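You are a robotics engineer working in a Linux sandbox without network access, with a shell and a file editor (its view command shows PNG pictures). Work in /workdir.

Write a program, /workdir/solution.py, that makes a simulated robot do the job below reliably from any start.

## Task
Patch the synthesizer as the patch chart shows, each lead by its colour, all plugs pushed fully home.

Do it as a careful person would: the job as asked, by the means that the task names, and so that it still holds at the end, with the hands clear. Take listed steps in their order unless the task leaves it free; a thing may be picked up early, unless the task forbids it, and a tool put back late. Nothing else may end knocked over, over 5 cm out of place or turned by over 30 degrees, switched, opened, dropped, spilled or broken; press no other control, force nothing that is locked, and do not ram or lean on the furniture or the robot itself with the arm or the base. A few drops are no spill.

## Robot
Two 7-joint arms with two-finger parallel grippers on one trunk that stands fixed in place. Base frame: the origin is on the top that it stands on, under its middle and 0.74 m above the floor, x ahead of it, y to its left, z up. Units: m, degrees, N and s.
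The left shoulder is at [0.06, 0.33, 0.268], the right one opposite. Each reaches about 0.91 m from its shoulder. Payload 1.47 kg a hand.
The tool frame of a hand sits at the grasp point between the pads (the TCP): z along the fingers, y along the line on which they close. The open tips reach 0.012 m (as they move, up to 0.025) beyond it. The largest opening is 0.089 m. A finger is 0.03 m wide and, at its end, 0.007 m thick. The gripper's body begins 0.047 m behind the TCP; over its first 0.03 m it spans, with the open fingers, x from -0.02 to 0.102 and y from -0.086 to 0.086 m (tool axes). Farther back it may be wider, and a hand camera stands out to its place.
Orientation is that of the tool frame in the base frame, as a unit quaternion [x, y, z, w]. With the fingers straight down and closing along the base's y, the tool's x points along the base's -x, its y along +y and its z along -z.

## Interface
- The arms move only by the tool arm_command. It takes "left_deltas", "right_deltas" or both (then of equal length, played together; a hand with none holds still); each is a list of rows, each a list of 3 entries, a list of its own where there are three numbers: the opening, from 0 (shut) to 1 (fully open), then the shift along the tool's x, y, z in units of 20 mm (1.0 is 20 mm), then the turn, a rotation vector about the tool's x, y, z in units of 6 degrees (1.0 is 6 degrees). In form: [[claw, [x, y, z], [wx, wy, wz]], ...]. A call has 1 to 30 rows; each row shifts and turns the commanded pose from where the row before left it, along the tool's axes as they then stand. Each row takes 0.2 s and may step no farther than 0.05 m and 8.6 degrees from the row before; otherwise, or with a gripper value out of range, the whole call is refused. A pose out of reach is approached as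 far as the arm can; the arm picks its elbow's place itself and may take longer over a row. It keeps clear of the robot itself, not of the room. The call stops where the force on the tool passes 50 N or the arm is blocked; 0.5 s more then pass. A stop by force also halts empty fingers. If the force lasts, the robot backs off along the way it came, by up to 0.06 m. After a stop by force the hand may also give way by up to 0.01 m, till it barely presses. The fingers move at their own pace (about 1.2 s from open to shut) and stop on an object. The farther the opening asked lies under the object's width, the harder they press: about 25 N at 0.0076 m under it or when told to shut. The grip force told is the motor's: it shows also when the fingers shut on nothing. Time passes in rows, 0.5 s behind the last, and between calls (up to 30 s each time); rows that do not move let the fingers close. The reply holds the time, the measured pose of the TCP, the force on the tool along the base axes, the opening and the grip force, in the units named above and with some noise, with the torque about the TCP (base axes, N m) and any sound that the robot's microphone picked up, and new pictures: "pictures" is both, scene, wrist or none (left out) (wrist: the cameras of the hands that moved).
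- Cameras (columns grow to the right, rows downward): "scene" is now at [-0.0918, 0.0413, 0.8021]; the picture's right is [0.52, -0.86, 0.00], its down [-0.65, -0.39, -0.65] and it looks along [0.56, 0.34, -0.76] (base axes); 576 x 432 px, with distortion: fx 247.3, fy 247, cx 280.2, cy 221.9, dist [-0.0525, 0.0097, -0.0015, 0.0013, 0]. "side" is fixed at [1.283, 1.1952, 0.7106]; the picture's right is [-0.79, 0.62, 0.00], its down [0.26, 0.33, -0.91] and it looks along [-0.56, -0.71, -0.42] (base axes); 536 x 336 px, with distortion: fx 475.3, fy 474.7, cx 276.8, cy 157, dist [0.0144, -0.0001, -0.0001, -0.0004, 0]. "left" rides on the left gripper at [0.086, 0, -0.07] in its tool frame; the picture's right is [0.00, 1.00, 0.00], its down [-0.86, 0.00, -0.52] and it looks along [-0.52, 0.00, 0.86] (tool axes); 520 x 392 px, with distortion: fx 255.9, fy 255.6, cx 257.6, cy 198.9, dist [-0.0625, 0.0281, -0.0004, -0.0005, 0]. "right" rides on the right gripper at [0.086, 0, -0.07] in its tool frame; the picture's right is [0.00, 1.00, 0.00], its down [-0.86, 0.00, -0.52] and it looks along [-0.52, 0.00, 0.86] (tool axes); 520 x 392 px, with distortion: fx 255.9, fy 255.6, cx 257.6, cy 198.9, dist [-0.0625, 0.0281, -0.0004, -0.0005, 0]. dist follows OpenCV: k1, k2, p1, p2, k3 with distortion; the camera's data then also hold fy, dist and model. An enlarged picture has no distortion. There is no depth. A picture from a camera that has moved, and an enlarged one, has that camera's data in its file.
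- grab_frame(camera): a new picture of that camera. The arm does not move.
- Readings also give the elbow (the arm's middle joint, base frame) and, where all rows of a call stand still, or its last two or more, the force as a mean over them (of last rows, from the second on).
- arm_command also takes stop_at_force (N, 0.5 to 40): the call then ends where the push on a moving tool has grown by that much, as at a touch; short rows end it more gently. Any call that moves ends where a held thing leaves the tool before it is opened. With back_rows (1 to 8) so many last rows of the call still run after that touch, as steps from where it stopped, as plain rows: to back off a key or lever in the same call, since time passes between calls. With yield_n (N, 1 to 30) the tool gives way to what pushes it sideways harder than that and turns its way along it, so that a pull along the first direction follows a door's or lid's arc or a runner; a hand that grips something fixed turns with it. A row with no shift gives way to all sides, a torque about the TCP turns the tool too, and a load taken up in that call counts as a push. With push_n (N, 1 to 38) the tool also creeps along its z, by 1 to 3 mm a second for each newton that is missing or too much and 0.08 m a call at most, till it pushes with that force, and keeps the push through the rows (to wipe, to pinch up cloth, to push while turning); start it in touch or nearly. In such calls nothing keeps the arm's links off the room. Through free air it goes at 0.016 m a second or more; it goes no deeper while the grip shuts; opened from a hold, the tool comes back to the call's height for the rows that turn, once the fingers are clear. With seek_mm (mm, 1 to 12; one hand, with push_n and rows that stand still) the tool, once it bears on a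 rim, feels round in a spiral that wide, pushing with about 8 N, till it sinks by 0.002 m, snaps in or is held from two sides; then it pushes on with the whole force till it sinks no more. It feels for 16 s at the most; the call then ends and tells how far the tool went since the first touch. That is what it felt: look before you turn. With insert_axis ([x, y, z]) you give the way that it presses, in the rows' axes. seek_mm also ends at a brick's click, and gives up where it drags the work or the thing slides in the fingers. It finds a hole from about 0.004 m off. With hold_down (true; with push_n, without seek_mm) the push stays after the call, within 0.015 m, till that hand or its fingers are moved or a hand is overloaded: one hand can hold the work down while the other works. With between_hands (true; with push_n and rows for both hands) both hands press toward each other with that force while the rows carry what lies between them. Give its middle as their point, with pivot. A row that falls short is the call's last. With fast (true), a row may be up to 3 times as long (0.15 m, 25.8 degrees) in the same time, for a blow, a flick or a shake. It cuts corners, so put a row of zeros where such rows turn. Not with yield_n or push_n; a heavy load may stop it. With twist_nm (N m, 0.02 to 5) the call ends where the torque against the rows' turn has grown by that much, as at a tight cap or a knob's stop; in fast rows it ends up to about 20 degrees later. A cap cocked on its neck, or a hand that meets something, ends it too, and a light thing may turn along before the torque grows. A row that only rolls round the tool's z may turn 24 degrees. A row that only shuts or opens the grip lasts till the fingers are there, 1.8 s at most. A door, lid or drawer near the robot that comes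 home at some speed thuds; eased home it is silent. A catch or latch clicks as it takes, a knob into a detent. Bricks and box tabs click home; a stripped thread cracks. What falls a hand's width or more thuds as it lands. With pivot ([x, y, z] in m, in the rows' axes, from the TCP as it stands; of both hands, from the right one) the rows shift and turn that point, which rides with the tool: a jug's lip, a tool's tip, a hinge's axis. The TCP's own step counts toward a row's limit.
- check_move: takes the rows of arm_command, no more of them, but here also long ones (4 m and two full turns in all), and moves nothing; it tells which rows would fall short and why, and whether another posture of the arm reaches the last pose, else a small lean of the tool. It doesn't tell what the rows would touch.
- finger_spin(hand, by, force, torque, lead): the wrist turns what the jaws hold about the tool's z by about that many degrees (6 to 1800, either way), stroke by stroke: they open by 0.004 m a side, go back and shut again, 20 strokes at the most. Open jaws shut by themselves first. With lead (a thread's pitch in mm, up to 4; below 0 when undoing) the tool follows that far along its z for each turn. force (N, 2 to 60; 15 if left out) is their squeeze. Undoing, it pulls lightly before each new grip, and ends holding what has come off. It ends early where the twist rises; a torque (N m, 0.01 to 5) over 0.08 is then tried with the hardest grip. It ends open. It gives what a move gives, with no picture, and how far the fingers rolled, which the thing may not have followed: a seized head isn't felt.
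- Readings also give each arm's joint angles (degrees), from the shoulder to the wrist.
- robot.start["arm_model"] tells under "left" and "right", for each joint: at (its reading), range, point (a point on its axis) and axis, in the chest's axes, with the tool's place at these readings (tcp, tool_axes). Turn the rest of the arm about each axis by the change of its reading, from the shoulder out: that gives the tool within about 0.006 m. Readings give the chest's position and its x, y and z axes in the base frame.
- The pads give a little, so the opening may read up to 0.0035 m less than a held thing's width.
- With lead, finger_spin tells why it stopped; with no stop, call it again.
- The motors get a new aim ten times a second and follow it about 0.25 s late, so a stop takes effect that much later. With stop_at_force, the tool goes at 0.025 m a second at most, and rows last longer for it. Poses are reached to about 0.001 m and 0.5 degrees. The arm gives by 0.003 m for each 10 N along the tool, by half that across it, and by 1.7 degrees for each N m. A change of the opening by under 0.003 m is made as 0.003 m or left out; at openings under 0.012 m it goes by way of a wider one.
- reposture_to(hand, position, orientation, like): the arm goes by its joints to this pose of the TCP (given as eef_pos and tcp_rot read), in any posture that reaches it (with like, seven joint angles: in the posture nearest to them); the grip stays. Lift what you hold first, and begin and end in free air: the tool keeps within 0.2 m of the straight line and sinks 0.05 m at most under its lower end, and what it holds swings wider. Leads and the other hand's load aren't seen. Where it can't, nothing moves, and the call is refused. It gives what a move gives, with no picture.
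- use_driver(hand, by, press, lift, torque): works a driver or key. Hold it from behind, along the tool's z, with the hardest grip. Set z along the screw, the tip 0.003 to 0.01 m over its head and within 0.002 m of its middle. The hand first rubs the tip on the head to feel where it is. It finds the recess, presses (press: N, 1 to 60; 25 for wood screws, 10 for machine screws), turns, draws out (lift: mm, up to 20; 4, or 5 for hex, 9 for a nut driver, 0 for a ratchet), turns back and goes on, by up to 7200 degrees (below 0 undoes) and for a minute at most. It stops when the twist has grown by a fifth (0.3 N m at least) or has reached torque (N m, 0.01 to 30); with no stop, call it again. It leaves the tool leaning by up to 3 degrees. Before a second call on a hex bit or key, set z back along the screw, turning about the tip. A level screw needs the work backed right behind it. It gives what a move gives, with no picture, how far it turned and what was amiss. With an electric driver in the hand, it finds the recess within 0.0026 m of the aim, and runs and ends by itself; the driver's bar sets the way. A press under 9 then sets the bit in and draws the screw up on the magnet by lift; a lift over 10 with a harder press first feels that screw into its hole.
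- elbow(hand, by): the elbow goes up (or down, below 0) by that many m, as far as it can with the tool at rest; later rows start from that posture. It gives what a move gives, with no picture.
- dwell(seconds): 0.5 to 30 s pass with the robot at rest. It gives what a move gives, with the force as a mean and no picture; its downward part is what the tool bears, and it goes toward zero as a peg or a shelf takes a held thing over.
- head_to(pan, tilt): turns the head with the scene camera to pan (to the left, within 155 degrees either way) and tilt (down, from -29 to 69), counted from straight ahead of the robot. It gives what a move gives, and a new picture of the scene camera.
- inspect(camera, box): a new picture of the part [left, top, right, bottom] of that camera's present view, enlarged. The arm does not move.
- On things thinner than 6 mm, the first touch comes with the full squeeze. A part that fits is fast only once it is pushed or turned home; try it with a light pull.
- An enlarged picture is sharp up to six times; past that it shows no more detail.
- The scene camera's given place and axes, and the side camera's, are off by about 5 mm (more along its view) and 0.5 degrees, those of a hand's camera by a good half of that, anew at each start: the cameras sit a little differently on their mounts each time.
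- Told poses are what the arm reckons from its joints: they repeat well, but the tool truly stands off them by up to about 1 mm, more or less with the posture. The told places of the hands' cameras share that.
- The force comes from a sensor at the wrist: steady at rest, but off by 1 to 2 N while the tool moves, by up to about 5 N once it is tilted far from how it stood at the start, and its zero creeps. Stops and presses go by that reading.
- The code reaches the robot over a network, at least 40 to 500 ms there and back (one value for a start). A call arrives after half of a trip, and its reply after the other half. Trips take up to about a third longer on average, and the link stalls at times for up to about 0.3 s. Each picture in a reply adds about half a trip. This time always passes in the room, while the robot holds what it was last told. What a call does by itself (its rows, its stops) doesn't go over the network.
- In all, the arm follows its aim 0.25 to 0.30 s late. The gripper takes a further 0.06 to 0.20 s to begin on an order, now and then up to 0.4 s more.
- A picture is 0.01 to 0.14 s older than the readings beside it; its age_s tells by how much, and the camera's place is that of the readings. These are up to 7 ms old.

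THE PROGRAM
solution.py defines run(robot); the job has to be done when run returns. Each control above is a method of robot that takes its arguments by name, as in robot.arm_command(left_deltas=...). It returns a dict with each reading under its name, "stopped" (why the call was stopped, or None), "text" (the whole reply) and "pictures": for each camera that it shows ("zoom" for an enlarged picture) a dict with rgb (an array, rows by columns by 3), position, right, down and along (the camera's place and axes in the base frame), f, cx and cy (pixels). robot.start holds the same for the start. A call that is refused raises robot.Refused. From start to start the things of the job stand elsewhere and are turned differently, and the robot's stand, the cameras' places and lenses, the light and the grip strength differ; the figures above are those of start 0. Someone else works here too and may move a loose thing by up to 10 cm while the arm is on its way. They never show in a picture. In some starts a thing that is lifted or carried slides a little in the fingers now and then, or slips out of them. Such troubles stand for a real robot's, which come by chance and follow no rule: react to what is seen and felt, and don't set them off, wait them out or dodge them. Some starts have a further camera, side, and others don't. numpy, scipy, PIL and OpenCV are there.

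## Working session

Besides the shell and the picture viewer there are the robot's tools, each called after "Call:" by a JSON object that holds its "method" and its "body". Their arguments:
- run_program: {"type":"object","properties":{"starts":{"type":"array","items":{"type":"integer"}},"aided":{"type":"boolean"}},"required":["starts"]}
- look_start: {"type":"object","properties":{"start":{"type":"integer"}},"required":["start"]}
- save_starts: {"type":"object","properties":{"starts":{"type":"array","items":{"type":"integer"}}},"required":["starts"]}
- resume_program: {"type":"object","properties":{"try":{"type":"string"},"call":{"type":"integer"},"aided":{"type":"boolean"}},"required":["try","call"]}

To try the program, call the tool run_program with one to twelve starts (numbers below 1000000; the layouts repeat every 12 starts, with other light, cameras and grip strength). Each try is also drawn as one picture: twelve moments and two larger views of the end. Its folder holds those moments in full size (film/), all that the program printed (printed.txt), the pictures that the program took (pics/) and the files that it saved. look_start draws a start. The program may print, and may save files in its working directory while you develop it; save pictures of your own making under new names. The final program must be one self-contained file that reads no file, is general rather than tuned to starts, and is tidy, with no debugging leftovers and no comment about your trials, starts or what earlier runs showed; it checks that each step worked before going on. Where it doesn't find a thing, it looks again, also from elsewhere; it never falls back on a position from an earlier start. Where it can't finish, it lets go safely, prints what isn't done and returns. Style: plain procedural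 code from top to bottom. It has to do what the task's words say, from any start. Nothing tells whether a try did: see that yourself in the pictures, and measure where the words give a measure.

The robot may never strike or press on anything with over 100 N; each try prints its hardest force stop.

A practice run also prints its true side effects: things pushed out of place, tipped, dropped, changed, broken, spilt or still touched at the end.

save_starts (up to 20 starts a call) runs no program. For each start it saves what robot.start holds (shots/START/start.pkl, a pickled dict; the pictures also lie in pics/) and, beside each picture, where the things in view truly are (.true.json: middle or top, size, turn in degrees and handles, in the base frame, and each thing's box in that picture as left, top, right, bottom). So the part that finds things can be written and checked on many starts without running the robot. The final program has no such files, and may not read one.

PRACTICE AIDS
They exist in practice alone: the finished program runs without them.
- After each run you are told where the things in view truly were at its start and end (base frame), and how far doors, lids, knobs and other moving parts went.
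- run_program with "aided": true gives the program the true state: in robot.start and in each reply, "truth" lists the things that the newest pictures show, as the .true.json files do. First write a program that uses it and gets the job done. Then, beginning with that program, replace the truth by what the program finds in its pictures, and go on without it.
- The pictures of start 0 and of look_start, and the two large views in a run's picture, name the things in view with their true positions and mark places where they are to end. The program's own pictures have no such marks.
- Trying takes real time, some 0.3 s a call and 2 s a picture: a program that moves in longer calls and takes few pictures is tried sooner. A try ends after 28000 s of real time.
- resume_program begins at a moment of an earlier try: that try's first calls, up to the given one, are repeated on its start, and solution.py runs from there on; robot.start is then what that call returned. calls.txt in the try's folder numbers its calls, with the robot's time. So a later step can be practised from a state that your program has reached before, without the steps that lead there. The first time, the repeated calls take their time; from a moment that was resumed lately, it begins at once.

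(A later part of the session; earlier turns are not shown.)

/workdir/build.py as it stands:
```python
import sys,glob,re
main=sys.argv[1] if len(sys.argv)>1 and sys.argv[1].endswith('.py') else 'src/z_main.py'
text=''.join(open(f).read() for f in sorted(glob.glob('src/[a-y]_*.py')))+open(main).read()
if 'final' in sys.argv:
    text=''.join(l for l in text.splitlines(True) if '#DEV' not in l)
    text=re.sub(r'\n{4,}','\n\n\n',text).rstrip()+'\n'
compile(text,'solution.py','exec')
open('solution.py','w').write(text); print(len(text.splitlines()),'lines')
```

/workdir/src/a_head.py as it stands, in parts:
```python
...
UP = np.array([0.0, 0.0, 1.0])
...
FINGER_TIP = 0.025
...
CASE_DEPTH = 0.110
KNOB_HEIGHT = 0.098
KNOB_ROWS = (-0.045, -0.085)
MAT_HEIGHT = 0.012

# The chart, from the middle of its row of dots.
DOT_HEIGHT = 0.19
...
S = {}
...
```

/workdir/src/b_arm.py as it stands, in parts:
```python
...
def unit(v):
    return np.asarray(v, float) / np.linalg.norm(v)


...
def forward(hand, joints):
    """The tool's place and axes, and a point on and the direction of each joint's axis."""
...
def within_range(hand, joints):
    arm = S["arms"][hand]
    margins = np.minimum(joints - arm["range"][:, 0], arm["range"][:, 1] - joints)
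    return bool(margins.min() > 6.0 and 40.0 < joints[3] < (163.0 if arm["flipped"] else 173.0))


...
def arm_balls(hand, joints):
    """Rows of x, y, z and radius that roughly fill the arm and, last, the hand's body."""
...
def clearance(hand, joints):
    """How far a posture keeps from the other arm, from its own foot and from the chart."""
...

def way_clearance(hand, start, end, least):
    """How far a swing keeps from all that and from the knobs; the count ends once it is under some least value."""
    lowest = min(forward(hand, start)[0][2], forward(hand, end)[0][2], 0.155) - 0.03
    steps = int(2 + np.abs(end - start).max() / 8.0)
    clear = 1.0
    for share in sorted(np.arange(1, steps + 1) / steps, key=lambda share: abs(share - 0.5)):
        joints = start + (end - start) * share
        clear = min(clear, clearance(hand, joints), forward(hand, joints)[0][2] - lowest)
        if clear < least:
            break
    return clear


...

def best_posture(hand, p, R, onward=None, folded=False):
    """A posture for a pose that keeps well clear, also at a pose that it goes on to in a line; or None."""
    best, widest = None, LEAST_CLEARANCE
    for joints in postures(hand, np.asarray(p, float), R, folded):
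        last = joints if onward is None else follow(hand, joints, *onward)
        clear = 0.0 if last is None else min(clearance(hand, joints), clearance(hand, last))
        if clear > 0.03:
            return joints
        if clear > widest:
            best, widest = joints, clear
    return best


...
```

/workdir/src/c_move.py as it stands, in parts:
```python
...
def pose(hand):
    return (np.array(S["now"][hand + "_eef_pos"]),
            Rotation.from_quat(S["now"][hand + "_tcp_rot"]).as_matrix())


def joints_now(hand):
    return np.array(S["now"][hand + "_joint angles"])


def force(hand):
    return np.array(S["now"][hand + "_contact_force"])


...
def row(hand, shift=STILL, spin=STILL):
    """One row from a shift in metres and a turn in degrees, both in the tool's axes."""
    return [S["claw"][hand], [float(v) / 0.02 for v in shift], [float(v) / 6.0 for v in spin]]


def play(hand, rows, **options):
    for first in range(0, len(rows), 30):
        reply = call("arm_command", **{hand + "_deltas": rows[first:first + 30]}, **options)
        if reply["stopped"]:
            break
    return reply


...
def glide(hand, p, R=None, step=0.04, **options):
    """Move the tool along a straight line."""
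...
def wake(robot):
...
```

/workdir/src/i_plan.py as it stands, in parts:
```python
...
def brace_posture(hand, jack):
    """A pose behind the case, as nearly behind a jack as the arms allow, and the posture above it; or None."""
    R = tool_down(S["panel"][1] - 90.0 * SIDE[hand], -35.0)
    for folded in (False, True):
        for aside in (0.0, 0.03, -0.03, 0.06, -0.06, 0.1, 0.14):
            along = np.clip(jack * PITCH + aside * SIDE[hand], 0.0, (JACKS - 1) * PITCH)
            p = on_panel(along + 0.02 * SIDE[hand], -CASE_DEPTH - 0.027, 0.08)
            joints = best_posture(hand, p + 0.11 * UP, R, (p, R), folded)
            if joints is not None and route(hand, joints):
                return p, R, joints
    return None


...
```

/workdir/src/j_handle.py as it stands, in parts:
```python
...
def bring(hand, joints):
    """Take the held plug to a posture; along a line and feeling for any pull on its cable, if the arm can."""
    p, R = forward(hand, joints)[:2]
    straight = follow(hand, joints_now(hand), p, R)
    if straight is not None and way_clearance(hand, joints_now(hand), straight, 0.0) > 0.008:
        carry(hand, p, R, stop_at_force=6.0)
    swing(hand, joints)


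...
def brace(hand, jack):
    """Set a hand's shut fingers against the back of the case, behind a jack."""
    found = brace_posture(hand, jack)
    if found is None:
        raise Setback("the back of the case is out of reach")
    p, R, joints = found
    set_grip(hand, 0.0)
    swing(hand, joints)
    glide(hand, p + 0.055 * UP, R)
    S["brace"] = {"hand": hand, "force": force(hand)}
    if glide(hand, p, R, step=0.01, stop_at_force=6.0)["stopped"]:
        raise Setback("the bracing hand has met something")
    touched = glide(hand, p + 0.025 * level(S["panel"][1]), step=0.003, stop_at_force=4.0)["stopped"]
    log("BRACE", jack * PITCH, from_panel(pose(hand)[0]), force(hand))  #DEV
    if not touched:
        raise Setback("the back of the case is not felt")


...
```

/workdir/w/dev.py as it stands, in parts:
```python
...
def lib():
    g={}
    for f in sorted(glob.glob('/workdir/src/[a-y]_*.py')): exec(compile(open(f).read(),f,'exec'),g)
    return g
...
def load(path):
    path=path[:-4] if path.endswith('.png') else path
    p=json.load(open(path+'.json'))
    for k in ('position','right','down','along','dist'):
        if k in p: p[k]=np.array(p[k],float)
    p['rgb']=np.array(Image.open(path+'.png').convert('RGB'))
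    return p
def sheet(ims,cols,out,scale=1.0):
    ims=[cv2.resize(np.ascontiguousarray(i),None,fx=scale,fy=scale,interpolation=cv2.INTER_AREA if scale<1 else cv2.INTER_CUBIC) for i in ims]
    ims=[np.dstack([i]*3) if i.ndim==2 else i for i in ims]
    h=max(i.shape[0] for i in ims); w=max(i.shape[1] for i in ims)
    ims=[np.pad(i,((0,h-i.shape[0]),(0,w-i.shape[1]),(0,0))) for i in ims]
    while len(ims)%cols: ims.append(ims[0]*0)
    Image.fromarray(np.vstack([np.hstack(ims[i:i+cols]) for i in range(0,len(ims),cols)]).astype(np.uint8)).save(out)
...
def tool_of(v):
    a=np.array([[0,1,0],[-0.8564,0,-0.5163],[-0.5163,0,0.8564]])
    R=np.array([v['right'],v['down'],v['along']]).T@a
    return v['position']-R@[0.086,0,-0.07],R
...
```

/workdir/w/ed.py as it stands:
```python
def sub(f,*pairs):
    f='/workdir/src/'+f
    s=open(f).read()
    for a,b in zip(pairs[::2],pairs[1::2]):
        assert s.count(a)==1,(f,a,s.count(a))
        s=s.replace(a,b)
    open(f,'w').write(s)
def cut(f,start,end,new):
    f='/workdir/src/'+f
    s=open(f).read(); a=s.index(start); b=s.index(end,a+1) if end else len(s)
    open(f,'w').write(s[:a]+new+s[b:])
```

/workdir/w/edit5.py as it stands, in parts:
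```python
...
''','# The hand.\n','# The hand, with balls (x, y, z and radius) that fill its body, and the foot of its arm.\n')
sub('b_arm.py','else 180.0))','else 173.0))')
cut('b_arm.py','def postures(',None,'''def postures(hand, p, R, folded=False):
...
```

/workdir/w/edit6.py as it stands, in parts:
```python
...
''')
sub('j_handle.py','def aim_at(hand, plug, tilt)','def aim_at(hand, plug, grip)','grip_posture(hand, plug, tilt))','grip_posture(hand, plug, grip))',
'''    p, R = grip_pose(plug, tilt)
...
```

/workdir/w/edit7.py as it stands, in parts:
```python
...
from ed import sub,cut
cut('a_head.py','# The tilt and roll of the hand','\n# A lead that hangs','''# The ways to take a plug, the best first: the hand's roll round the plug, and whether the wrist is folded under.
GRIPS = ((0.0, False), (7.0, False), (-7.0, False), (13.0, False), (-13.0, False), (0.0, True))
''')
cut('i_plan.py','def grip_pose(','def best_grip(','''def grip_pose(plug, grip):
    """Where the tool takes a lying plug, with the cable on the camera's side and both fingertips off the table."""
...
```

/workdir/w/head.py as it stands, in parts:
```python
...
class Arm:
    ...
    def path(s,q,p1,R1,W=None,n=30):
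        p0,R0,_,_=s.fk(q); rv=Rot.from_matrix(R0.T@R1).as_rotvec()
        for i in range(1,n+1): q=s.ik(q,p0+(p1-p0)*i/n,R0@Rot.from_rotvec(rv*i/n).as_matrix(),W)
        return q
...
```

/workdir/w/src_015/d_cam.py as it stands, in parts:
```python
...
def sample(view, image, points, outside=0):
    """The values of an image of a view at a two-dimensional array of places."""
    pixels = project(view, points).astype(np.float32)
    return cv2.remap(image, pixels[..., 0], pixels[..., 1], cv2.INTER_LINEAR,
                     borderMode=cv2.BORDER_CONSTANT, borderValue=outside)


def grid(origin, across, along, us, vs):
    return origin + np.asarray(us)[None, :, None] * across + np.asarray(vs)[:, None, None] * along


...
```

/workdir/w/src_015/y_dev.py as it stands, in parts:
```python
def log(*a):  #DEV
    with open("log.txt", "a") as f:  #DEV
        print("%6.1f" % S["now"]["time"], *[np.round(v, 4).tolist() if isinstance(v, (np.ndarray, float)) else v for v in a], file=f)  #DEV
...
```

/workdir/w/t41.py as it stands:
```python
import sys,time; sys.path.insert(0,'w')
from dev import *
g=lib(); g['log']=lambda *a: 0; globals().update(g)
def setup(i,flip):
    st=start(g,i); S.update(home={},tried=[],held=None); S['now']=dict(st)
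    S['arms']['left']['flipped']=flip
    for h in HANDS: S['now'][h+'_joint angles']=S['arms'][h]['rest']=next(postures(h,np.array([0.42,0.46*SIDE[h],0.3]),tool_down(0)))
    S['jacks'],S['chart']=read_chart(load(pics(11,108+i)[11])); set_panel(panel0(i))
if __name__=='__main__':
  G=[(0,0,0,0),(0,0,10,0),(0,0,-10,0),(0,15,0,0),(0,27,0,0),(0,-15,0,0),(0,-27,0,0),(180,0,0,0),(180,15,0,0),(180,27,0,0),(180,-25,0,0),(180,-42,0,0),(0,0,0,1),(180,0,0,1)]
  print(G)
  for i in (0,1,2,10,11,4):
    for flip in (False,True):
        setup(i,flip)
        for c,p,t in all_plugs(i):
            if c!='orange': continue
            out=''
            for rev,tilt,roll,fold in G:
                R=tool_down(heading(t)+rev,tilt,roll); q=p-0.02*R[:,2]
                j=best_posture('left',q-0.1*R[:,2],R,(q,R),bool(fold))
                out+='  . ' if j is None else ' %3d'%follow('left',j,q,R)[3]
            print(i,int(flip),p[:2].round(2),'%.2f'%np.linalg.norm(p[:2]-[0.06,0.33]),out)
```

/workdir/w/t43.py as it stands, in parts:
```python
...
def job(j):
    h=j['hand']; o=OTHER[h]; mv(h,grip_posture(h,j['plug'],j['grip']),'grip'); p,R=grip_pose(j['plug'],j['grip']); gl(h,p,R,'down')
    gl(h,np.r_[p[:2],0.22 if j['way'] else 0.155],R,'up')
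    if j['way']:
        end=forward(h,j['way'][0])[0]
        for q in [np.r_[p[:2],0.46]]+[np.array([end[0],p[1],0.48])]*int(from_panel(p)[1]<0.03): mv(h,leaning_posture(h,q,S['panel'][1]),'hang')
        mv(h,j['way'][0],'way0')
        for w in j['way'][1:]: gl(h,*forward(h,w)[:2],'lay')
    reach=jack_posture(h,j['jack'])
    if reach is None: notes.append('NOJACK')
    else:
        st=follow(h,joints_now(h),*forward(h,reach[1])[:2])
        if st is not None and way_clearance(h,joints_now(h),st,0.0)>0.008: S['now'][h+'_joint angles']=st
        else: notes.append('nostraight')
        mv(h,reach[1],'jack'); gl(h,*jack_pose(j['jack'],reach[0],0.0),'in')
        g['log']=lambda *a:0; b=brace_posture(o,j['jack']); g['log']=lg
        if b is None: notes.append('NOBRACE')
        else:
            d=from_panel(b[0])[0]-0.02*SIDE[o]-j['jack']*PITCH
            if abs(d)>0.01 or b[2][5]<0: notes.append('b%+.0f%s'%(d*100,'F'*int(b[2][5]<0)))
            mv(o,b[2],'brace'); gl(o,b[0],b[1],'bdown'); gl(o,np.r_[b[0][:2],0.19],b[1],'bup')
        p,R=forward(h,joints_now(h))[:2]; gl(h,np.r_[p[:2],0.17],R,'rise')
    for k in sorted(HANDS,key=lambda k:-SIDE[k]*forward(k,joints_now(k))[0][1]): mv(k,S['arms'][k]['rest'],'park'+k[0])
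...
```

View /workdir/w/a.png

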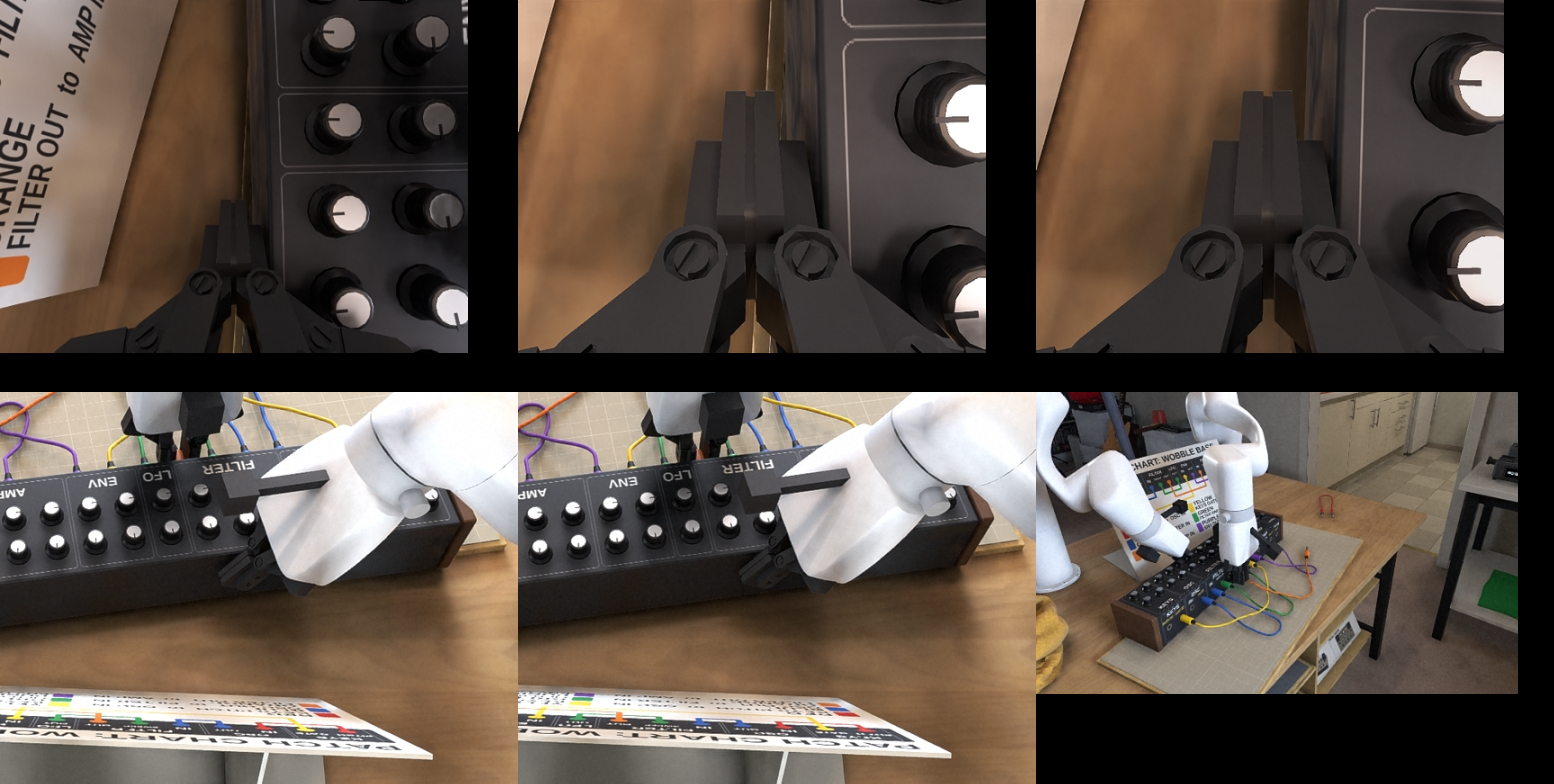

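```bash
cd /workdir; python3 - <<'E'
import re,glob,numpy as np
for d in sorted(glob.glob('runs/018_start*')):
    L=open(d+'/log.txt').read().split('\n'); out=[]; on=False; hand=None
    for l in L:
        if ' HOLE ' in l: hand=l.split()[3]
        if ' BRACE ' in l: on=True; best=None
        if on and hand=='right' and ' arm L ' in l:
            n=[float(v) for v in re.findall(r'-?\d+\.?\d*',l.split('arm L')[1])]
            if best is None or n[10]<best[1]: best=(n[2],n[10],n[11],n[12])
        if on and ('PUSHED' in l or 'SETB' in l):
            on=False
            if best: out.append('z%.1f F(%.0f %.0f %.0f)'%(best[0]*1e3,*best[1:]))
    print(d[-3:],' | '.join(out))
E
python3 - <<'E'
import sys; sys.path.insert(0,'/workdir/w')
from dev import *
g=lib(); globals().update(g)
v=load('/workdir/runs/019_start109/pics/911_zoom.png'); p,R=tool_of(v)
# rectified views of the shut finger in the planes x = +15, +8 and 0 mm
ims=[]
for x in (0.015,0.008,0.0):
    st=np.arange(-150,151)*0.0002
    im=sample(v,v['rgb'],grid(p+R@[x,0,0],R[:,1],-R[:,2],st,st)); im=np.clip(im.astype(float)*2.2,0,255).astype(np.uint8).copy()
    for k in range(0,301,50): cv2.line(im,(k,0),(k,6),(0,255,0)); cv2.line(im,(0,k),(6,k),(0,255,0))
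    ims.append(im)
sheet(ims,3,'/workdir/w/a.png',1.5)
E
```

```text
108 z79.6 F(-18 4 10) | z79.9 F(-17 4 6) | z80.3 F(-12 3 6)
109 z83.7 F(-20 6 22) | z83.9 F(-9 3 13) | z84.0 F(-12 6 14)
110 z80.2 F(-22 4 14) | z79.8 F(-16 6 12) | z79.8 F(-20 10 9) | z79.6 F(-20 8 7)
111 z79.5 F(-8 1 6) | z79.7 F(-20 6 7) | z79.8 F(-8 4 4)
112 z80.4 F(-4 1 1) | z80.5 F(-16 3 0) | z80.7 F(-18 2 5) | z80.3 F(-10 2 3) | z80.1 F(-19 8 7) | z79.5 F(-13 5 3)
113 z79.7 F(-10 2 3) | z80.0 F(-13 4 5) | z79.2 F(-16 5 7)
114 z80.0 F(-8 -1 5) | z79.5 F(-11 1 1) | z80.3 F(-13 2 1)
118 z80.8 F(-12 2 4) | z80.0 F(-20 6 7) | z79.8 F(-20 5 7) | z80.6 F(-10 1 5) | z81.0 F(-10 3 5) | z79.8 F(-14 7 5)
```

View /workdir/w/a.png

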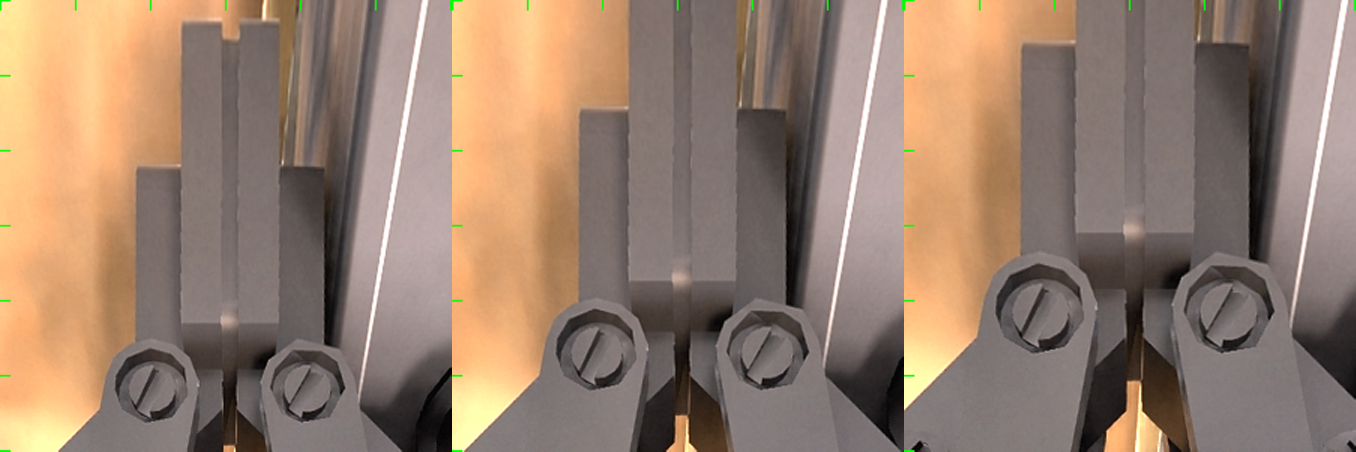

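```bash
cd /workdir; python3 - <<'E'
import re,glob,numpy as np
for d,which in (('runs/018_start109',(0,2)),('runs/018_start110',(0,)),('runs/018_start112',(1,))):
    L=open(d+'/log.txt').read().split('\n'); on=False; hand=None; k=-1
    for i,l in enumerate(L):
        if ' HOLE ' in l: hand=l.split()[3]
        if ' BRACE ' in l and hand=='right':
            k+=1; on=k in which
            if on: print(d[-3:],l[7:]); seq=[]
        if on and ' arm L ' in l:
            n=[float(v) for v in re.findall(r'-?\d+\.?\d*',l.split('arm L')[1])]
            seq.append('%.1f,%.1f:%.0f,%.0f,%.0f'%(n[0]*1e3,n[2]*1e3,*n[10:13]))
        if on and ('PUSHED' in l or 'SETB' in l): on=False; print('  ',' '.join(seq))
E
python3 - <<'E'
import json
d=json.load(open('/workdir/shots/1/pics/000_side.true.json')) if __import__('os').path.exists('/workdir/shots/1/pics/000_side.true.json') else json.load(open('/workdir/shots/1/pics/000_scene.true.json'))
print([ (t['name']) for t in (d if isinstance(d,list) else d.get('things',d))])
E
```

```text
109 BRACE 0.272 [0.3522, -0.1263, 0.08] [0.1, -2.6, 1.9]
   310.5,80.0:1,-2,2 310.5,80.0:1,-2,2 310.7,80.1:-1,-2,3 311.1,80.5:-4,-2,2 311.4,81.0:-6,1,8 311.9,81.6:-5,-2,5 312.1,81.9:-6,-1,7 312.2,82.0:-7,2,12 312.3,82.2:-6,1,9 312.4,82.3:-6,1,10 312.4,82.4:-6,1,10 312.5,82.4:-7,2,12 312.5,82.8:-9,-0,10 312.7,83.0:-13,5,18 312.9,83.2:-12,4,17 313.7,83.4:-9,3,15 313.8,83.6:-15,5,21 313.8,83.6:-13,4,18 313.8,83.7:-14,2,17 313.8,83.7:-19,4,19 313.9,83.7:-20,6,22 313.9,83.7:-18,6,22 313.9,83.6:-14,2,17 314.0,83.7:-17,6,25 314.0,83.7:-16,5,22 314.0,83.7:-15,5,21 314.0,83.7:-17,6,23
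109 BRACE 0.0 [0.1596, -0.1256, 0.0801] [-0.1, -2.1, 0.9]
   347.6,80.1:-0,-2,2 347.6,80.0:0,-2,1 347.6,80.0:-2,-2,2 347.7,80.4:-4,-1,2 348.0,81.0:-6,1,5 348.4,81.8:-7,2,7 348.7,82.2:-7,1,6 348.9,82.8:-10,1,8 349.1,83.3:-8,3,8 349.8,83.6:-5,2,10 350.1,83.8:-4,0,8 350.2,84.0:-6,1,9 350.0,84.0:-9,4,12 350.0,84.0:-8,2,9 349.9,84.0:-9,2,10 349.8,84.0:-12,6,14 349.7,84.0:-10,4,13 349.7,84.0:-10,5,13 349.6,84.0:-8,4,12 349.6,84.0:-8,4,12 349.6,84.0:-9,4,12 349.6,84.0:-8,3,11 349.6,84.0:-8,2,10 349.6,84.0:-10,6,15
110 BRACE 0.306 [0.3261, -0.1265, 0.0805] [0.3, 0.2, 0.2]
   326.3,80.5:-3,1,2 326.3,80.5:-2,1,2 326.3,80.5:-0,1,1 326.3,80.5:-3,1,2 326.3,80.4:-6,1,4 326.3,80.4:-6,1,4 326.3,80.4:-6,2,4 326.3,80.4:-8,2,5 326.3,80.4:-6,2,4 326.3,80.4:-6,1,4 326.3,80.4:-6,1,4 326.3,80.4:-6,2,4 326.3,80.4:-8,2,6 326.3,80.4:-8,2,6 326.3,80.4:-8,2,6 326.4,80.4:-11,2,8 326.4,80.3:-14,3,9 326.4,80.3:-14,3,9 326.4,80.3:-14,3,9 326.4,80.3:-14,3,9 326.4,80.3:-17,3,11 326.4,80.3:-17,3,11 326.4,80.3:-20,4,12 326.4,80.3:-20,4,12 326.5,80.2:-22,4,14 326.4,80.3:-18,3,9 326.4,80.3:-17,3,11 326.4,80.3:-17,3,11 326.4,80.3:-17,3,11 326.4,80.3:-17,4,11
112 BRACE 0.238 [0.2884, -0.1254, 0.0796] [-0.2, 0.4, -0.5]
   316.2,79.6:-0,1,-1 316.2,80.5:-3,1,0 316.3,80.5:-4,1,-0 316.3,80.5:-5,1,-1 316.2,80.5:-7,2,-1 316.2,80.5:-8,2,-1 316.2,80.5:-11,2,-0 316.2,80.5:-13,3,-0 316.2,80.5:-14,3,0 316.2,80.5:-16,3,0 316.2,80.5:-13,3,-0 316.2,80.5:-10,2,-1 316.2,80.5:-10,2,-0
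['red patch lead', 'red patch plug', 'red patch plug', 'yellow patch lead', 'yellow patch plug', 'yellow patch plug', 'blue patch lead', 'blue patch plug', 'blue patch plug', 'green patch lead', 'green patch plug', 'green patch plug', 'orange patch lead', 'orange patch plug', 'orange patch plug', 'purple patch lead']
```

```bash
cd /workdir; grep -m1 -B3 BRACE runs/018_start112/log.txt | cut -c1-170; cat > w/x20.py <<'E'
def run(robot):
    wake(robot)
    S["claw"] = {"left": 0.0, "right": 0.0}
    p0, R = pose("right")
    out = unit(R[:, 1] * np.sign(R[0, 1]) * [1, 1, 0])
    for z in np.arange(0.074, 0.1125, 0.003):
        glide("right", pose("right")[0] - 0.006 * out, R)
        here = pose("right")[0]
        glide("right", np.r_[here[:2], z], R, step=0.003)
        zero = force("right")
        seq = []
        for k in range(40):
            play("right", [row("right", (0.001 if not seq else 0.0005) * out @ R)])
            f = force("right") - zero
            if -f @ out > 1.5 or seq:
                seq.append("%.1f,%.1f:%.1f,%.1f" % ((pose("right")[0] - p0) @ out * 1e3, pose("right")[0][2] * 1e3, -f @ out, f[2]))
            if -f @ out > 6.0:
                break
        log("PROBE", z, " ".join(seq))
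E
python3 build.py w/x20.py
```

```text
 120.0    #77 arm R [0.3113, -0.1514, 0.1349] [55, -39, -43, 169, 15, 32, -87] F [-0.3, -0.2, 0.0] 0.0  
 123.1    #78 arm R [0.3109, -0.1516, 0.0794] [72, -31, -59, 170, 23, 19, -99] F [-0.5, -0.2, 0.0] 0.0  
 125.1    #79 arm R [0.3207, -0.1519, 0.0798] [74, -30, -62, 168, 23, 19, -100] F [-0.9, -0.6, 0.6] 0.0 stopped in row 6 (right hand): the force on the tool changed by as
 125.1 BRACE 0.17 [0.1494, -0.1272, 0.0798] [-0.9, -0.6, 0.6]
1486 lines
```

Call:
{"method": "resume_program", "body": {"try": "018_start112", "call": 79, "aided": true}}

```text
start 112: the program ran to its end; ended at 274 s after 138 calls; force stops 0; side effects: synth case is still touched; synth green lead a is still touched; picture: runs/020_start112/film.png
truly, at the start (base frame, m): red patch lead middle [0.525, 0.478, 0.003]; red patch plug middle [0.49, 0.372, 0.007], turned -56.0 degrees; red patch plug middle [0.458, 0.388, 0.007], turned 161.0 degrees; yellow patch lead middle [0.614, -0.194, 0.015]; yellow patch plug middle [0.637, -0.304, 0.019], turned -6.0 degrees; yellow patch plug middle [0.601, -0.306, 0.019], turned -166.0 degrees; blue patch lead middle [0.601, 0.126, 0.015]; blue patch plug middle [0.624, 0.016, 0.019], turned -13.0 degrees; blue patch plug middle [0.588, 0.014, 0.019], turned -144.0 degrees; green patch lead middle [0.526, 0.123, 0.015]; green patch plug middle [0.549, 0.012, 0.019], turned -12.0 degrees; green patch plug middle [0.513, 0.011, 0.019], turned -159.0 degrees; orange patch lead middle [0.371, 0.464, 0.003]; orange patch plug middle [0.341, 0.356, 0.007], turned -34.0 degrees; orange patch plug middle [0.308, 0.371, 0.007], turned 167.0 degrees; purple patch lead middle [0.539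, -0.197, 0.015]
truly, at the end (base frame, m): red patch lead middle [0.525, 0.478, 0.003]; red patch plug middle [0.49, 0.372, 0.007], turned -56.0 degrees; red patch plug middle [0.458, 0.388, 0.007], turned 161.0 degrees; yellow patch lead middle [0.614, -0.194, 0.015]; yellow patch plug middle [0.637, -0.304, 0.019], turned -10.0 degrees; yellow patch plug middle [0.601, -0.306, 0.019], turned -25.0 degrees; blue patch lead middle [0.601, 0.126, 0.015]; blue patch plug middle [0.624, 0.016, 0.019], turned -10.0 degrees; blue patch plug middle [0.587, 0.014, 0.019], turned 2.0 degrees; green patch lead middle [0.584, -0.073, 0.035]; green patch plug middle [0.474, -0.126, 0.048], turned 86.0 degrees; green patch plug middle [0.593, 0.086, 0.019], turned 175.0 degrees; orange patch lead middle [0.371, 0.464, 0.003]; orange patch plug middle [0.341, 0.356, 0.007], turned -34.0 degrees; orange patch plug middle [0.308, 0.371, 0.007], turned 167.0 degrees; purple patch lead middle [0.539, -0.197, 0.015]
```

```bash
cd /workdir; grep -E "PROBE|stopped" runs/020_start112/log.txt | cut -c1-230
```

```text
 129.8 PROBE 0.074 -4.2,74.6:9.2,12.0
 143.6 PROBE 0.077 -2.2,76.5:1.8,1.1 -2.2,76.5:2.3,0.8 -2.1,76.4:4.1,1.9 -2.1,76.4:6.8,3.9
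 155.5 PROBE 0.08 0.4,80.3:3.6,1.9 0.4,80.3:6.0,3.5
 169.3 PROBE 0.083 2.2,83.3:2.7,2.0 2.2,83.3:2.7,2.2 2.2,83.3:5.3,3.8 2.3,83.3:5.2,3.9 2.3,83.3:8.5,6.1
 181.2 PROBE 0.086 3.0,86.0:2.5,1.5 3.0,86.0:2.6,1.4 3.1,86.1:5.0,3.1 3.1,86.1:5.0,3.1 3.1,86.1:7.4,4.6
 191.8 PROBE 0.089 3.0,89.2:3.3,1.5 3.0,89.2:3.3,1.4 3.0,89.2:5.7,3.0 3.0,89.2:5.6,2.8 3.0,89.2:8.2,4.5
 202.4 PROBE 0.092 3.0,91.3:3.0,1.6 3.0,91.3:2.9,1.6 3.0,91.3:5.7,3.4 3.0,91.3:5.6,3.2 3.1,91.3:8.0,4.8
 213.3 PROBE 0.095 3.2,95.6:2.3,0.8 3.2,95.6:3.6,1.5 3.2,95.6:5.9,3.2 3.3,95.6:5.9,2.9 3.3,95.6:8.2,4.4
 223.9 PROBE 0.098 3.2,97.7:2.7,1.2 3.2,97.7:2.6,1.3 3.2,97.7:4.9,2.9 3.2,97.7:5.1,2.9 3.2,97.7:7.6,4.3
 232.6 PROBE 0.101 3.1,101.5:2.1,0.3 3.1,101.5:4.0,1.1 3.2,101.5:6.0,2.6
 244.3 PROBE 0.104 3.2,104.1:2.9,1.2 3.2,104.2:2.8,1.2 3.3,104.2:5.3,3.0 3.3,104.2:5.4,3.0 3.3,104.2:8.7,5.0
 261.3 PROBE 0.107 9.7,106.5:3.0,1.3 9.8,106.5:5.5,2.8 9.8,106.5:5.6,2.7 9.8,106.6:8.0,4.1
 273.5 PROBE 0.11 9.8,109.0:3.3,1.9 9.8,109.0:3.3,1.4 9.8,109.0:3.3,1.3 9.9,109.1:5.6,2.6 9.9,109.1:5.7,2.7 10.0,109.1:7.9,4.0
```

```bash
cd /workdir; cat > w/edit8.py <<'E'
import sys; sys.path.insert(0,'w')
from ed import sub,cut
sub('a_head.py','MAT_HEIGHT = 0.012\n','MAT_HEIGHT = 0.012\nBRACE_HEIGHT = 0.094\n')
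sub('i_plan.py','-CASE_DEPTH - 0.027, 0.08)','-CASE_DEPTH - 0.025, BRACE_HEIGHT)','p + 0.11 * UP, R, (p, R), folded)','p + 0.1 * UP, R, (p, R), folded)')
sub('j_handle.py','glide(hand, p + 0.055 * UP, R)','glide(hand, p + 0.04 * UP, R)')
cut('b_arm.py','def way_clearance(','def best_posture(','''def lowest_point(hand, joints):
    balls = arm_balls(hand, joints)
    return min((balls[:, 2] - balls[:, 3]).min(), forward(hand, joints)[0][2] - FINGER_TIP)


def way_clearance(hand, start, end, floor, least):
    """How far a swing keeps from all that and above a floor; the count ends once it is under some least value."""
    steps = int(2 + np.abs(end - start).max() / 8.0)
    clear = 1.0
    for share in sorted(np.arange(1, steps + 1) / steps, key=lambda share: abs(share - 0.5)):
        joints = start + (end - start) * share
        clear = min(clear, clearance(hand, joints), lowest_point(hand, joints) - floor)
        if clear < least:
            break
    return clear


def route(hand, end):
    """The postures that an arm can swing through to a posture, by a detour where it is tight; or None."""
    start = joints_now(hand)
    floor = min(KNOB_HEIGHT + 0.017, lowest_point(hand, start) - 0.012, lowest_point(hand, end) - 0.012)
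    best, widest = None, min(clearance(hand, start) - 0.003, 0.0)
    chance = np.random.default_rng(0)
    for trial in range(150):
        between = start + (end - start) * (chance.uniform(0.0, 1.0, 7) if trial else 0.5)
        between += chance.normal(0.0, 0.15 * trial, 7)
        if trial == 0 or within_range(hand, between):
            clear = way_clearance(hand, between, end, floor, widest)
            clear = clear if clear < widest else min(clear, way_clearance(hand, start, between, floor, widest))
            if clear > widest:
                best, widest = [between, end] if trial else [end], clear + 0.002
        if widest > 0.010:
            break
    log("route", hand, widest, trial)  #DEV
    return best


''')
sub('j_handle.py','way_clearance(hand, joints_now(hand), straight, 0.0) > 0.008','way_clearance(hand, joints_now(hand), straight, 0.0, 0.0) > 0.008')
E
python3 w/edit8.py; sed -i 's/st,0.0)>0.008/st,0.0,0.0)>0.008/' w/t43.py; python3 w/rep.py 18 108,110,111,112,113,114,118 | cut -c1-200 | grep -E "==|!|CR|SEEK|NOSNAP|red|ora"; grep -c REFUSED runs/018*/log.txt; grep -h SHOULDER runs/018*/log.txt
```

```text
== 108
 592 pur l11 z22.7 p11 CR/9.7 h(-5.6 20.0 -9.4) h(-6.0 20.0 -9.3) H8.3(-0.4 0.0) snap-1.9 pk17 seat0.2
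 678 ora l6 z6.9 p1/0.7 h(-5.3 20.7 -0.0) h(-4.9 20.7 0.4) H7.4(-0.8 -0.6) snap0.8 pk22 seat0.5
 788 ora l10 z17.2 p-2 CR/0.1 h(-5.2 22.1 0.6) h(-4.7 22.1 -0.2) H7.3(-0.4 -0.7) snap0.7 pk18 seat0.5
1063 red l2 z7.2 p1/1.0 h(-5.4 20.3 -0.8) h(-4.6 20.3 0.0) H7.6(-0.2 0.5) snap-0.6 pk22 seat-0.7
1180 red r0 z18.7 p0/0.2 h(-5.4 20.6 0.3) h(-5.1 20.6 0.4) H6.2(-0.3 0.1) snap-0.4 pk12 seat-0.1 seat0.0 seat-0.5 seat-0.9 seat-0.4 seat-1.2 seat-1.1 seat-0.1 seat-0.5 seat-0.1 seat-0.5 seat-0.6 seat-
== 110
 797 ora l6 z4.8 p-3/-0.8 h(-5.0 19.3 1.0) h(-5.6 19.3 0.6) H7.4(-0.1 -0.1) snap-1.2 pk26 seat-0.1
 920 ora l10 z17.4 p-2/-0.2 h(-6.4 19.4 0.6) h(-6.8 19.5 0.6) H7.6(-0.2 0.4) snap0.1 pk17 seat-0.1
1006 red l2 z6.6 p-1/-0.5 h(-4.9 20.3 0.6) h(-5.5 20.2 0.9) H6.2(0.3 0.2) snap-0.4 pk22 seat-0.2
1119 red r0 z19.3 p-0/-0.4 h(-5.4 19.6 0.8) h(-6.1 19.6 0.8) H6.1(-0.1 0.3) snap0.0 pk23 seat0.3 seat0.4 seat0.1 seat-0.4 seat0.8 seat1.0 seat0.1 seat-0.2 seat-0.2 seat-0.6 seat-0.7 seat-0.6 seat-0.6
== 111
 902 ora l6 z6.7 p0/0.3 h(-5.8 21.0 -0.2) h(-4.1 21.0 -0.4) H7.8(-0.3 0.1) snap1.2 pk19 seat0.2
1022 ora l10 z17.8 p-1/0.2 h(-5.2 20.0 0.7) h(-5.2 20.0 1.0) H7.4(-0.3 -0.3) snap-0.1 pk15 seat0.3
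1117 red l2 z6.9 p1/0.5 h(-5.5 19.5 -0.4) h(-5.3 19.5 0.6) H6.5(-0.2 0.2) snap-0.3 pk23 seat-0.1
1250 red r0 z17.6 p-2/-0.4 h(-4.6 20.7 0.7) h(-4.5 20.7 0.6) H6.9(0.1 0.3) snap-0.2 pk12 seat-0.3 seat-0.8 seat-0.6 seat-1.1 seat-1.2 seat0.3 seat0.3 seat0.0 seat-0.3 seat-0.6 seat-0.5 seat-0.5 seat-0
== 112
 171 gre l7 z17.7 p-1 CR/0.6 !SET the green plug is not seen clearly
 188 gre r7 z17.5 p1/-0.7 h(-5.1 20.2 -0.4) h(-5.8 20.2 0.1) H6.8(0.3 -0.3) !STOP#182 !SET a hand was stopped while the plug went in seat11.9 h(-6.0 20.8 0.3) snap0.2 pk19 seat0.1
1068 ora l6 z7.2 p0/-0.2 h(-5.5 20.7 0.7) h(-6.2 20.7 1.1) H8.1(-0.1 0.0) snap-1.0 pk13 seat0.2
1193 ora l10 z18.9 p0/0.3 h(-6.1 20.5 0.1) h(-7.1 20.5 4.4) H7.5(-0.1 -0.1) snap-1.6 pk15 seat-0.1
1297 red l2 z6.1 p-0/0.3 h(-4.2 20.5 -0.2) h(-5.5 20.4 1.6) H7.4(-0.1 0.1) snap-0.9 pk20 seat-0.3
1435 red r0 z18.6 p-0/0.0 h(-4.9 20.3 0.5) h(-5.0 20.3 0.9) H7.6(0.9 -0.1) snap-0.8 pk18 seat-0.4 seat-0.3 seat-0.7 seat-1.2 seat-0.7 seat-0.8 seat-0.7 seat-0.6 seat-0.2 seat0.0 seat-0.5 seat-0.5 seat
== 113
 803 ora l6 z7.7 p0/-0.4 h(-4.8 20.1 0.4) h(-5.3 20.1 1.0) H7.6(0.3 0.5) snap-0.7 pk17 seat-0.3
 915 ora l10 z18.8 p-0/-0.3 h(-4.9 20.1 0.6) h(-5.8 20.1 0.3) H8.0(-0.0 0.3) snap-0.4 pk20 seat-0.1
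1006 red l2 z5.5 p-1/-0.1 h(-4.8 20.2 0.6) h(-5.7 20.1 1.4) H6.1(0.1 0.6) snap-0.1 pk18 seat1.1
1117 red r0 z19.2 p-0/-0.6 h(-6.0 20.6 1.0) h(-6.6 20.6 1.1) H7.9(0.2 0.6) snap-1.0 pk19 seat0.6 seat0.3 seat0.1 seat0.2 seat-0.4 seat-0.4 seat-0.7 seat-1.0 seat-0.6 seat-0.2 seat-0.2 seat-0.8 seat-0.
== 114
 804 ora l6 z6.8 p-0/-0.2 h(-5.6 21.0 0.2) h(-6.4 21.0 3.3) H7.0(-0.5 0.0) snap-1.3 pk17 seat0.0
 915 ora l10 z18.6 p-0/0.1 h(-4.8 20.1 0.5) h(-4.5 20.1 0.7) H7.3(-0.4 0.4) snap0.1 pk17 seat0.0
1004 red l2 z5.1 p-2/-0.0 h(-5.1 19.8 0.3) h(-4.4 19.8 0.8) H8.2(-0.3 0.4) snap0.9 pk13 seat0.2
1107 red r0 z20.8 p1/-0.8 h(-6.0 19.6 1.4) h(-5.8 19.6 1.5) H7.5(0.1 0.8) snap-1.2 pk19 seat0.3 seat0.3 seat0.5 seat1.3 seat0.7 seat-0.6 seat-0.6 seat-1.0 seat-0.5 seat-0.2 seat-0.4 seat-0.2 seat-0.6
== 118
 140 gre l7 z19.0 p1 CR/1.3 h(-5.9 19.9 -0.5)
 632 pur l11 z19.2 p2/1.4 h(-5.2 19.5 -1.5) h(-4.4 19.4 -1.0) H0.4(-0.1 0.1) SEEK9.9(-0.9 -1.0) snap1.5 pk23 seat0.6
 729 ora l6 z7.9 p1/0.6 h(-6.0 20.1 -0.1) h(-5.2 20.1 0.1) H7.9(-1.2 -0.3) snap1.2 pk10 seat1.6
 828 ora l10 z19.0 p1/0.9 h(-4.6 20.0 0.2) h(-4.7 20.1 -0.3) H7.9(-0.6 0.5) snap0.3 pk15 seat0.4
1020 yel r1 z20.9 p5 CR/3.5 h(-4.7 22.1 0.1) h(-4.3 22.1 -0.0) H7.7(0.1 0.2) snap0.2 pk13 seat-0.5
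1101 red l2 z7.0 p1/1.0 h(-5.6 20.1 -0.7) h(-4.9 20.1 0.3) H6.2(-0.7 0.2) snap-0.8 pk17 seat-0.8
1214 red r0 z21.7 p7/6.3 h(-5.3 20.5 -5.8) h(-4.9 20.5 -6.1) H7.9(0.1 -0.1) snap-0.7 pk19 seat-0.2 seat-0.0 seat-0.1 seat-0.1 seat0.5 seat0.0 seat-0.4 seat0.9 seat-0.1 seat-0.1 seat0.0 seat-0.0 seat-0
runs/018_start108/log.txt:5
runs/018_start109/log.txt:0
runs/018_start110/log.txt:3
runs/018_start111/log.txt:1
runs/018_start112/log.txt:0
runs/018_start113/log.txt:2
runs/018_start114/log.txt:0
runs/018_start118/log.txt:0
```

```bash
cd /workdir; (python3 w/t43.py 0 0,1,2,4,8,10 > w/o0.txt 2>&1 &  python3 w/t43.py 1 0,1,2,4,5,8 > w/o1.txt 2>&1; wait); cat w/o0.txt w/o1.txt | sed 's/([^)]*)//g'
```

```text
0  [ 0.45 -0.13] gre l5  b-3 > l7 b-3|blu l3  Rr2/12 > l4 Rl2/11 Rr2/12|pur l9  b-6 > l11 b-10|ora l6  Rl7/14 b-3 > l10 Rl4/17 b-6|yel r8  > r1 b+3|red l2  > r0 b+6 6
1  [ 0.46 -0.22] gre l5  > l7 |blu l3  > l4 |pur r9  Rl2/10 > l11 b-3|ora l6 g13,0  > l10 b-3|yel r8  Rl2/13 > r1 b+10|red l2  > r0 b+10 5
2  [ 0.44 -0.24] gre l5  Rr2/11 > l7 Rr3/18|blu l3  > l4 Rl2/11 Rr2/16|pur r9  > l11 b-6|yel r8  > r1 b+6|ora l6 g7,0  Rr2/15 > l10 b-3 Rr4/18|red l2  > r0 b+10 5
4  [ 0.45 -0.3 ] gre l5  > l7 |blu l3  > l4 Rl2/12|pur r9  Rl4/14 > l11 b-3|yel r8  b+3 > r1 b+10|ora l6  > l10 Rr4/21|red l2  Rl4/15 > r0 b+10 4
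8  [ 0.43 -0.09] gre l5  b-3 > l7 b-3 Rr4/20|blu l3  Rr3/26 > l4 Rr3/20|pur l9  b-6 > l11 b-10|ora l6  b-3 > l10 b-6|yel r8  Rl9/39 Rl4/53 > r1 b+3|red l2  Rr2/11 > r0 b+3 6
10  [ 0.45 -0.29] gre l5  > l7 Rr2/15|blu l3  > l4 Rl2/11|pur r9  > l11 b-3 Rr3/18|ora l6  > l10 Rl2/12 b-3|yel r8  b+3 > r1 b+10|red l2  Rl4/14 > r0 b+10 4
0 F [ 0.45 -0.13] gre l5  b-3 > l7 b-3|blu l3  Rr2/12 > l4 Rl2/12 Rr2/12|pur l9  b-6 > l11 b-10|ora l6 g7,0  b-3 > l10 Rl4/17 b-6|yel r8  b-0F Rl17/20 Rl52/13 > r1 b+3|red l2  > r0 b+6 6
1 F [ 0.46 -0.22] gre l5  nofollow-in > l7 |blu l3  > l4 |pur r9  b-0F Rl92/18 Rl97/34 > l11 b-3|ora l6 g0,1  > l10 b-3|yel r8  Rl1/11 > r1 b+10|red l2  tight-up6 > r0 b+10 6
2 F [ 0.44 -0.24] gre l5  Rr11/13 > l7 Rr3/18|blu l3  Rr2/11 > l4 Rr6/14|pur r9  > l11 b-6|yel r8  > r1 b+6|ora l6 g0,1  Rr2/15 > l10 b-3 Rr4/18|red l2  > r0 b+10 5
4 F [ 0.45 -0.3 ] gre l5  > l7 Rr2/13|blu r3  b+6 > l4 |pur r9  Rl3/21 > l11 b-3|yel r8  b+3 > r1 b+10|ora l6  Rr2/18 > l10 Rr4/21|red l2  > r0 b+10 5
5 F [ 0.43 -0.12] gre l5  b-3 > l7 b-3 Rr3/15|blu l3  Rr12/12 > l4 Rr3/21|pur l9  b-6 > l11 b-10|yel r8  b+14 Rl2/19 Rl4/36 > r1 b+3|ora l6  b-3 > l10 b-6|red l2  Rr11/12 > r0 b+3 6
8 F [ 0.43 -0.09] gre l5  b-3 > l7 b-3 Rr4/20|blu l3  Rr3/26 > l4 Rr3/20|pur l9  b-6 > l11 b-10|ora l6  b-3 > l10 b-6|yel r8  b+0F Rl2/14 Rl97/44 > r1 b+3|red l2  Rr2/13 > r0 b+3 7
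```

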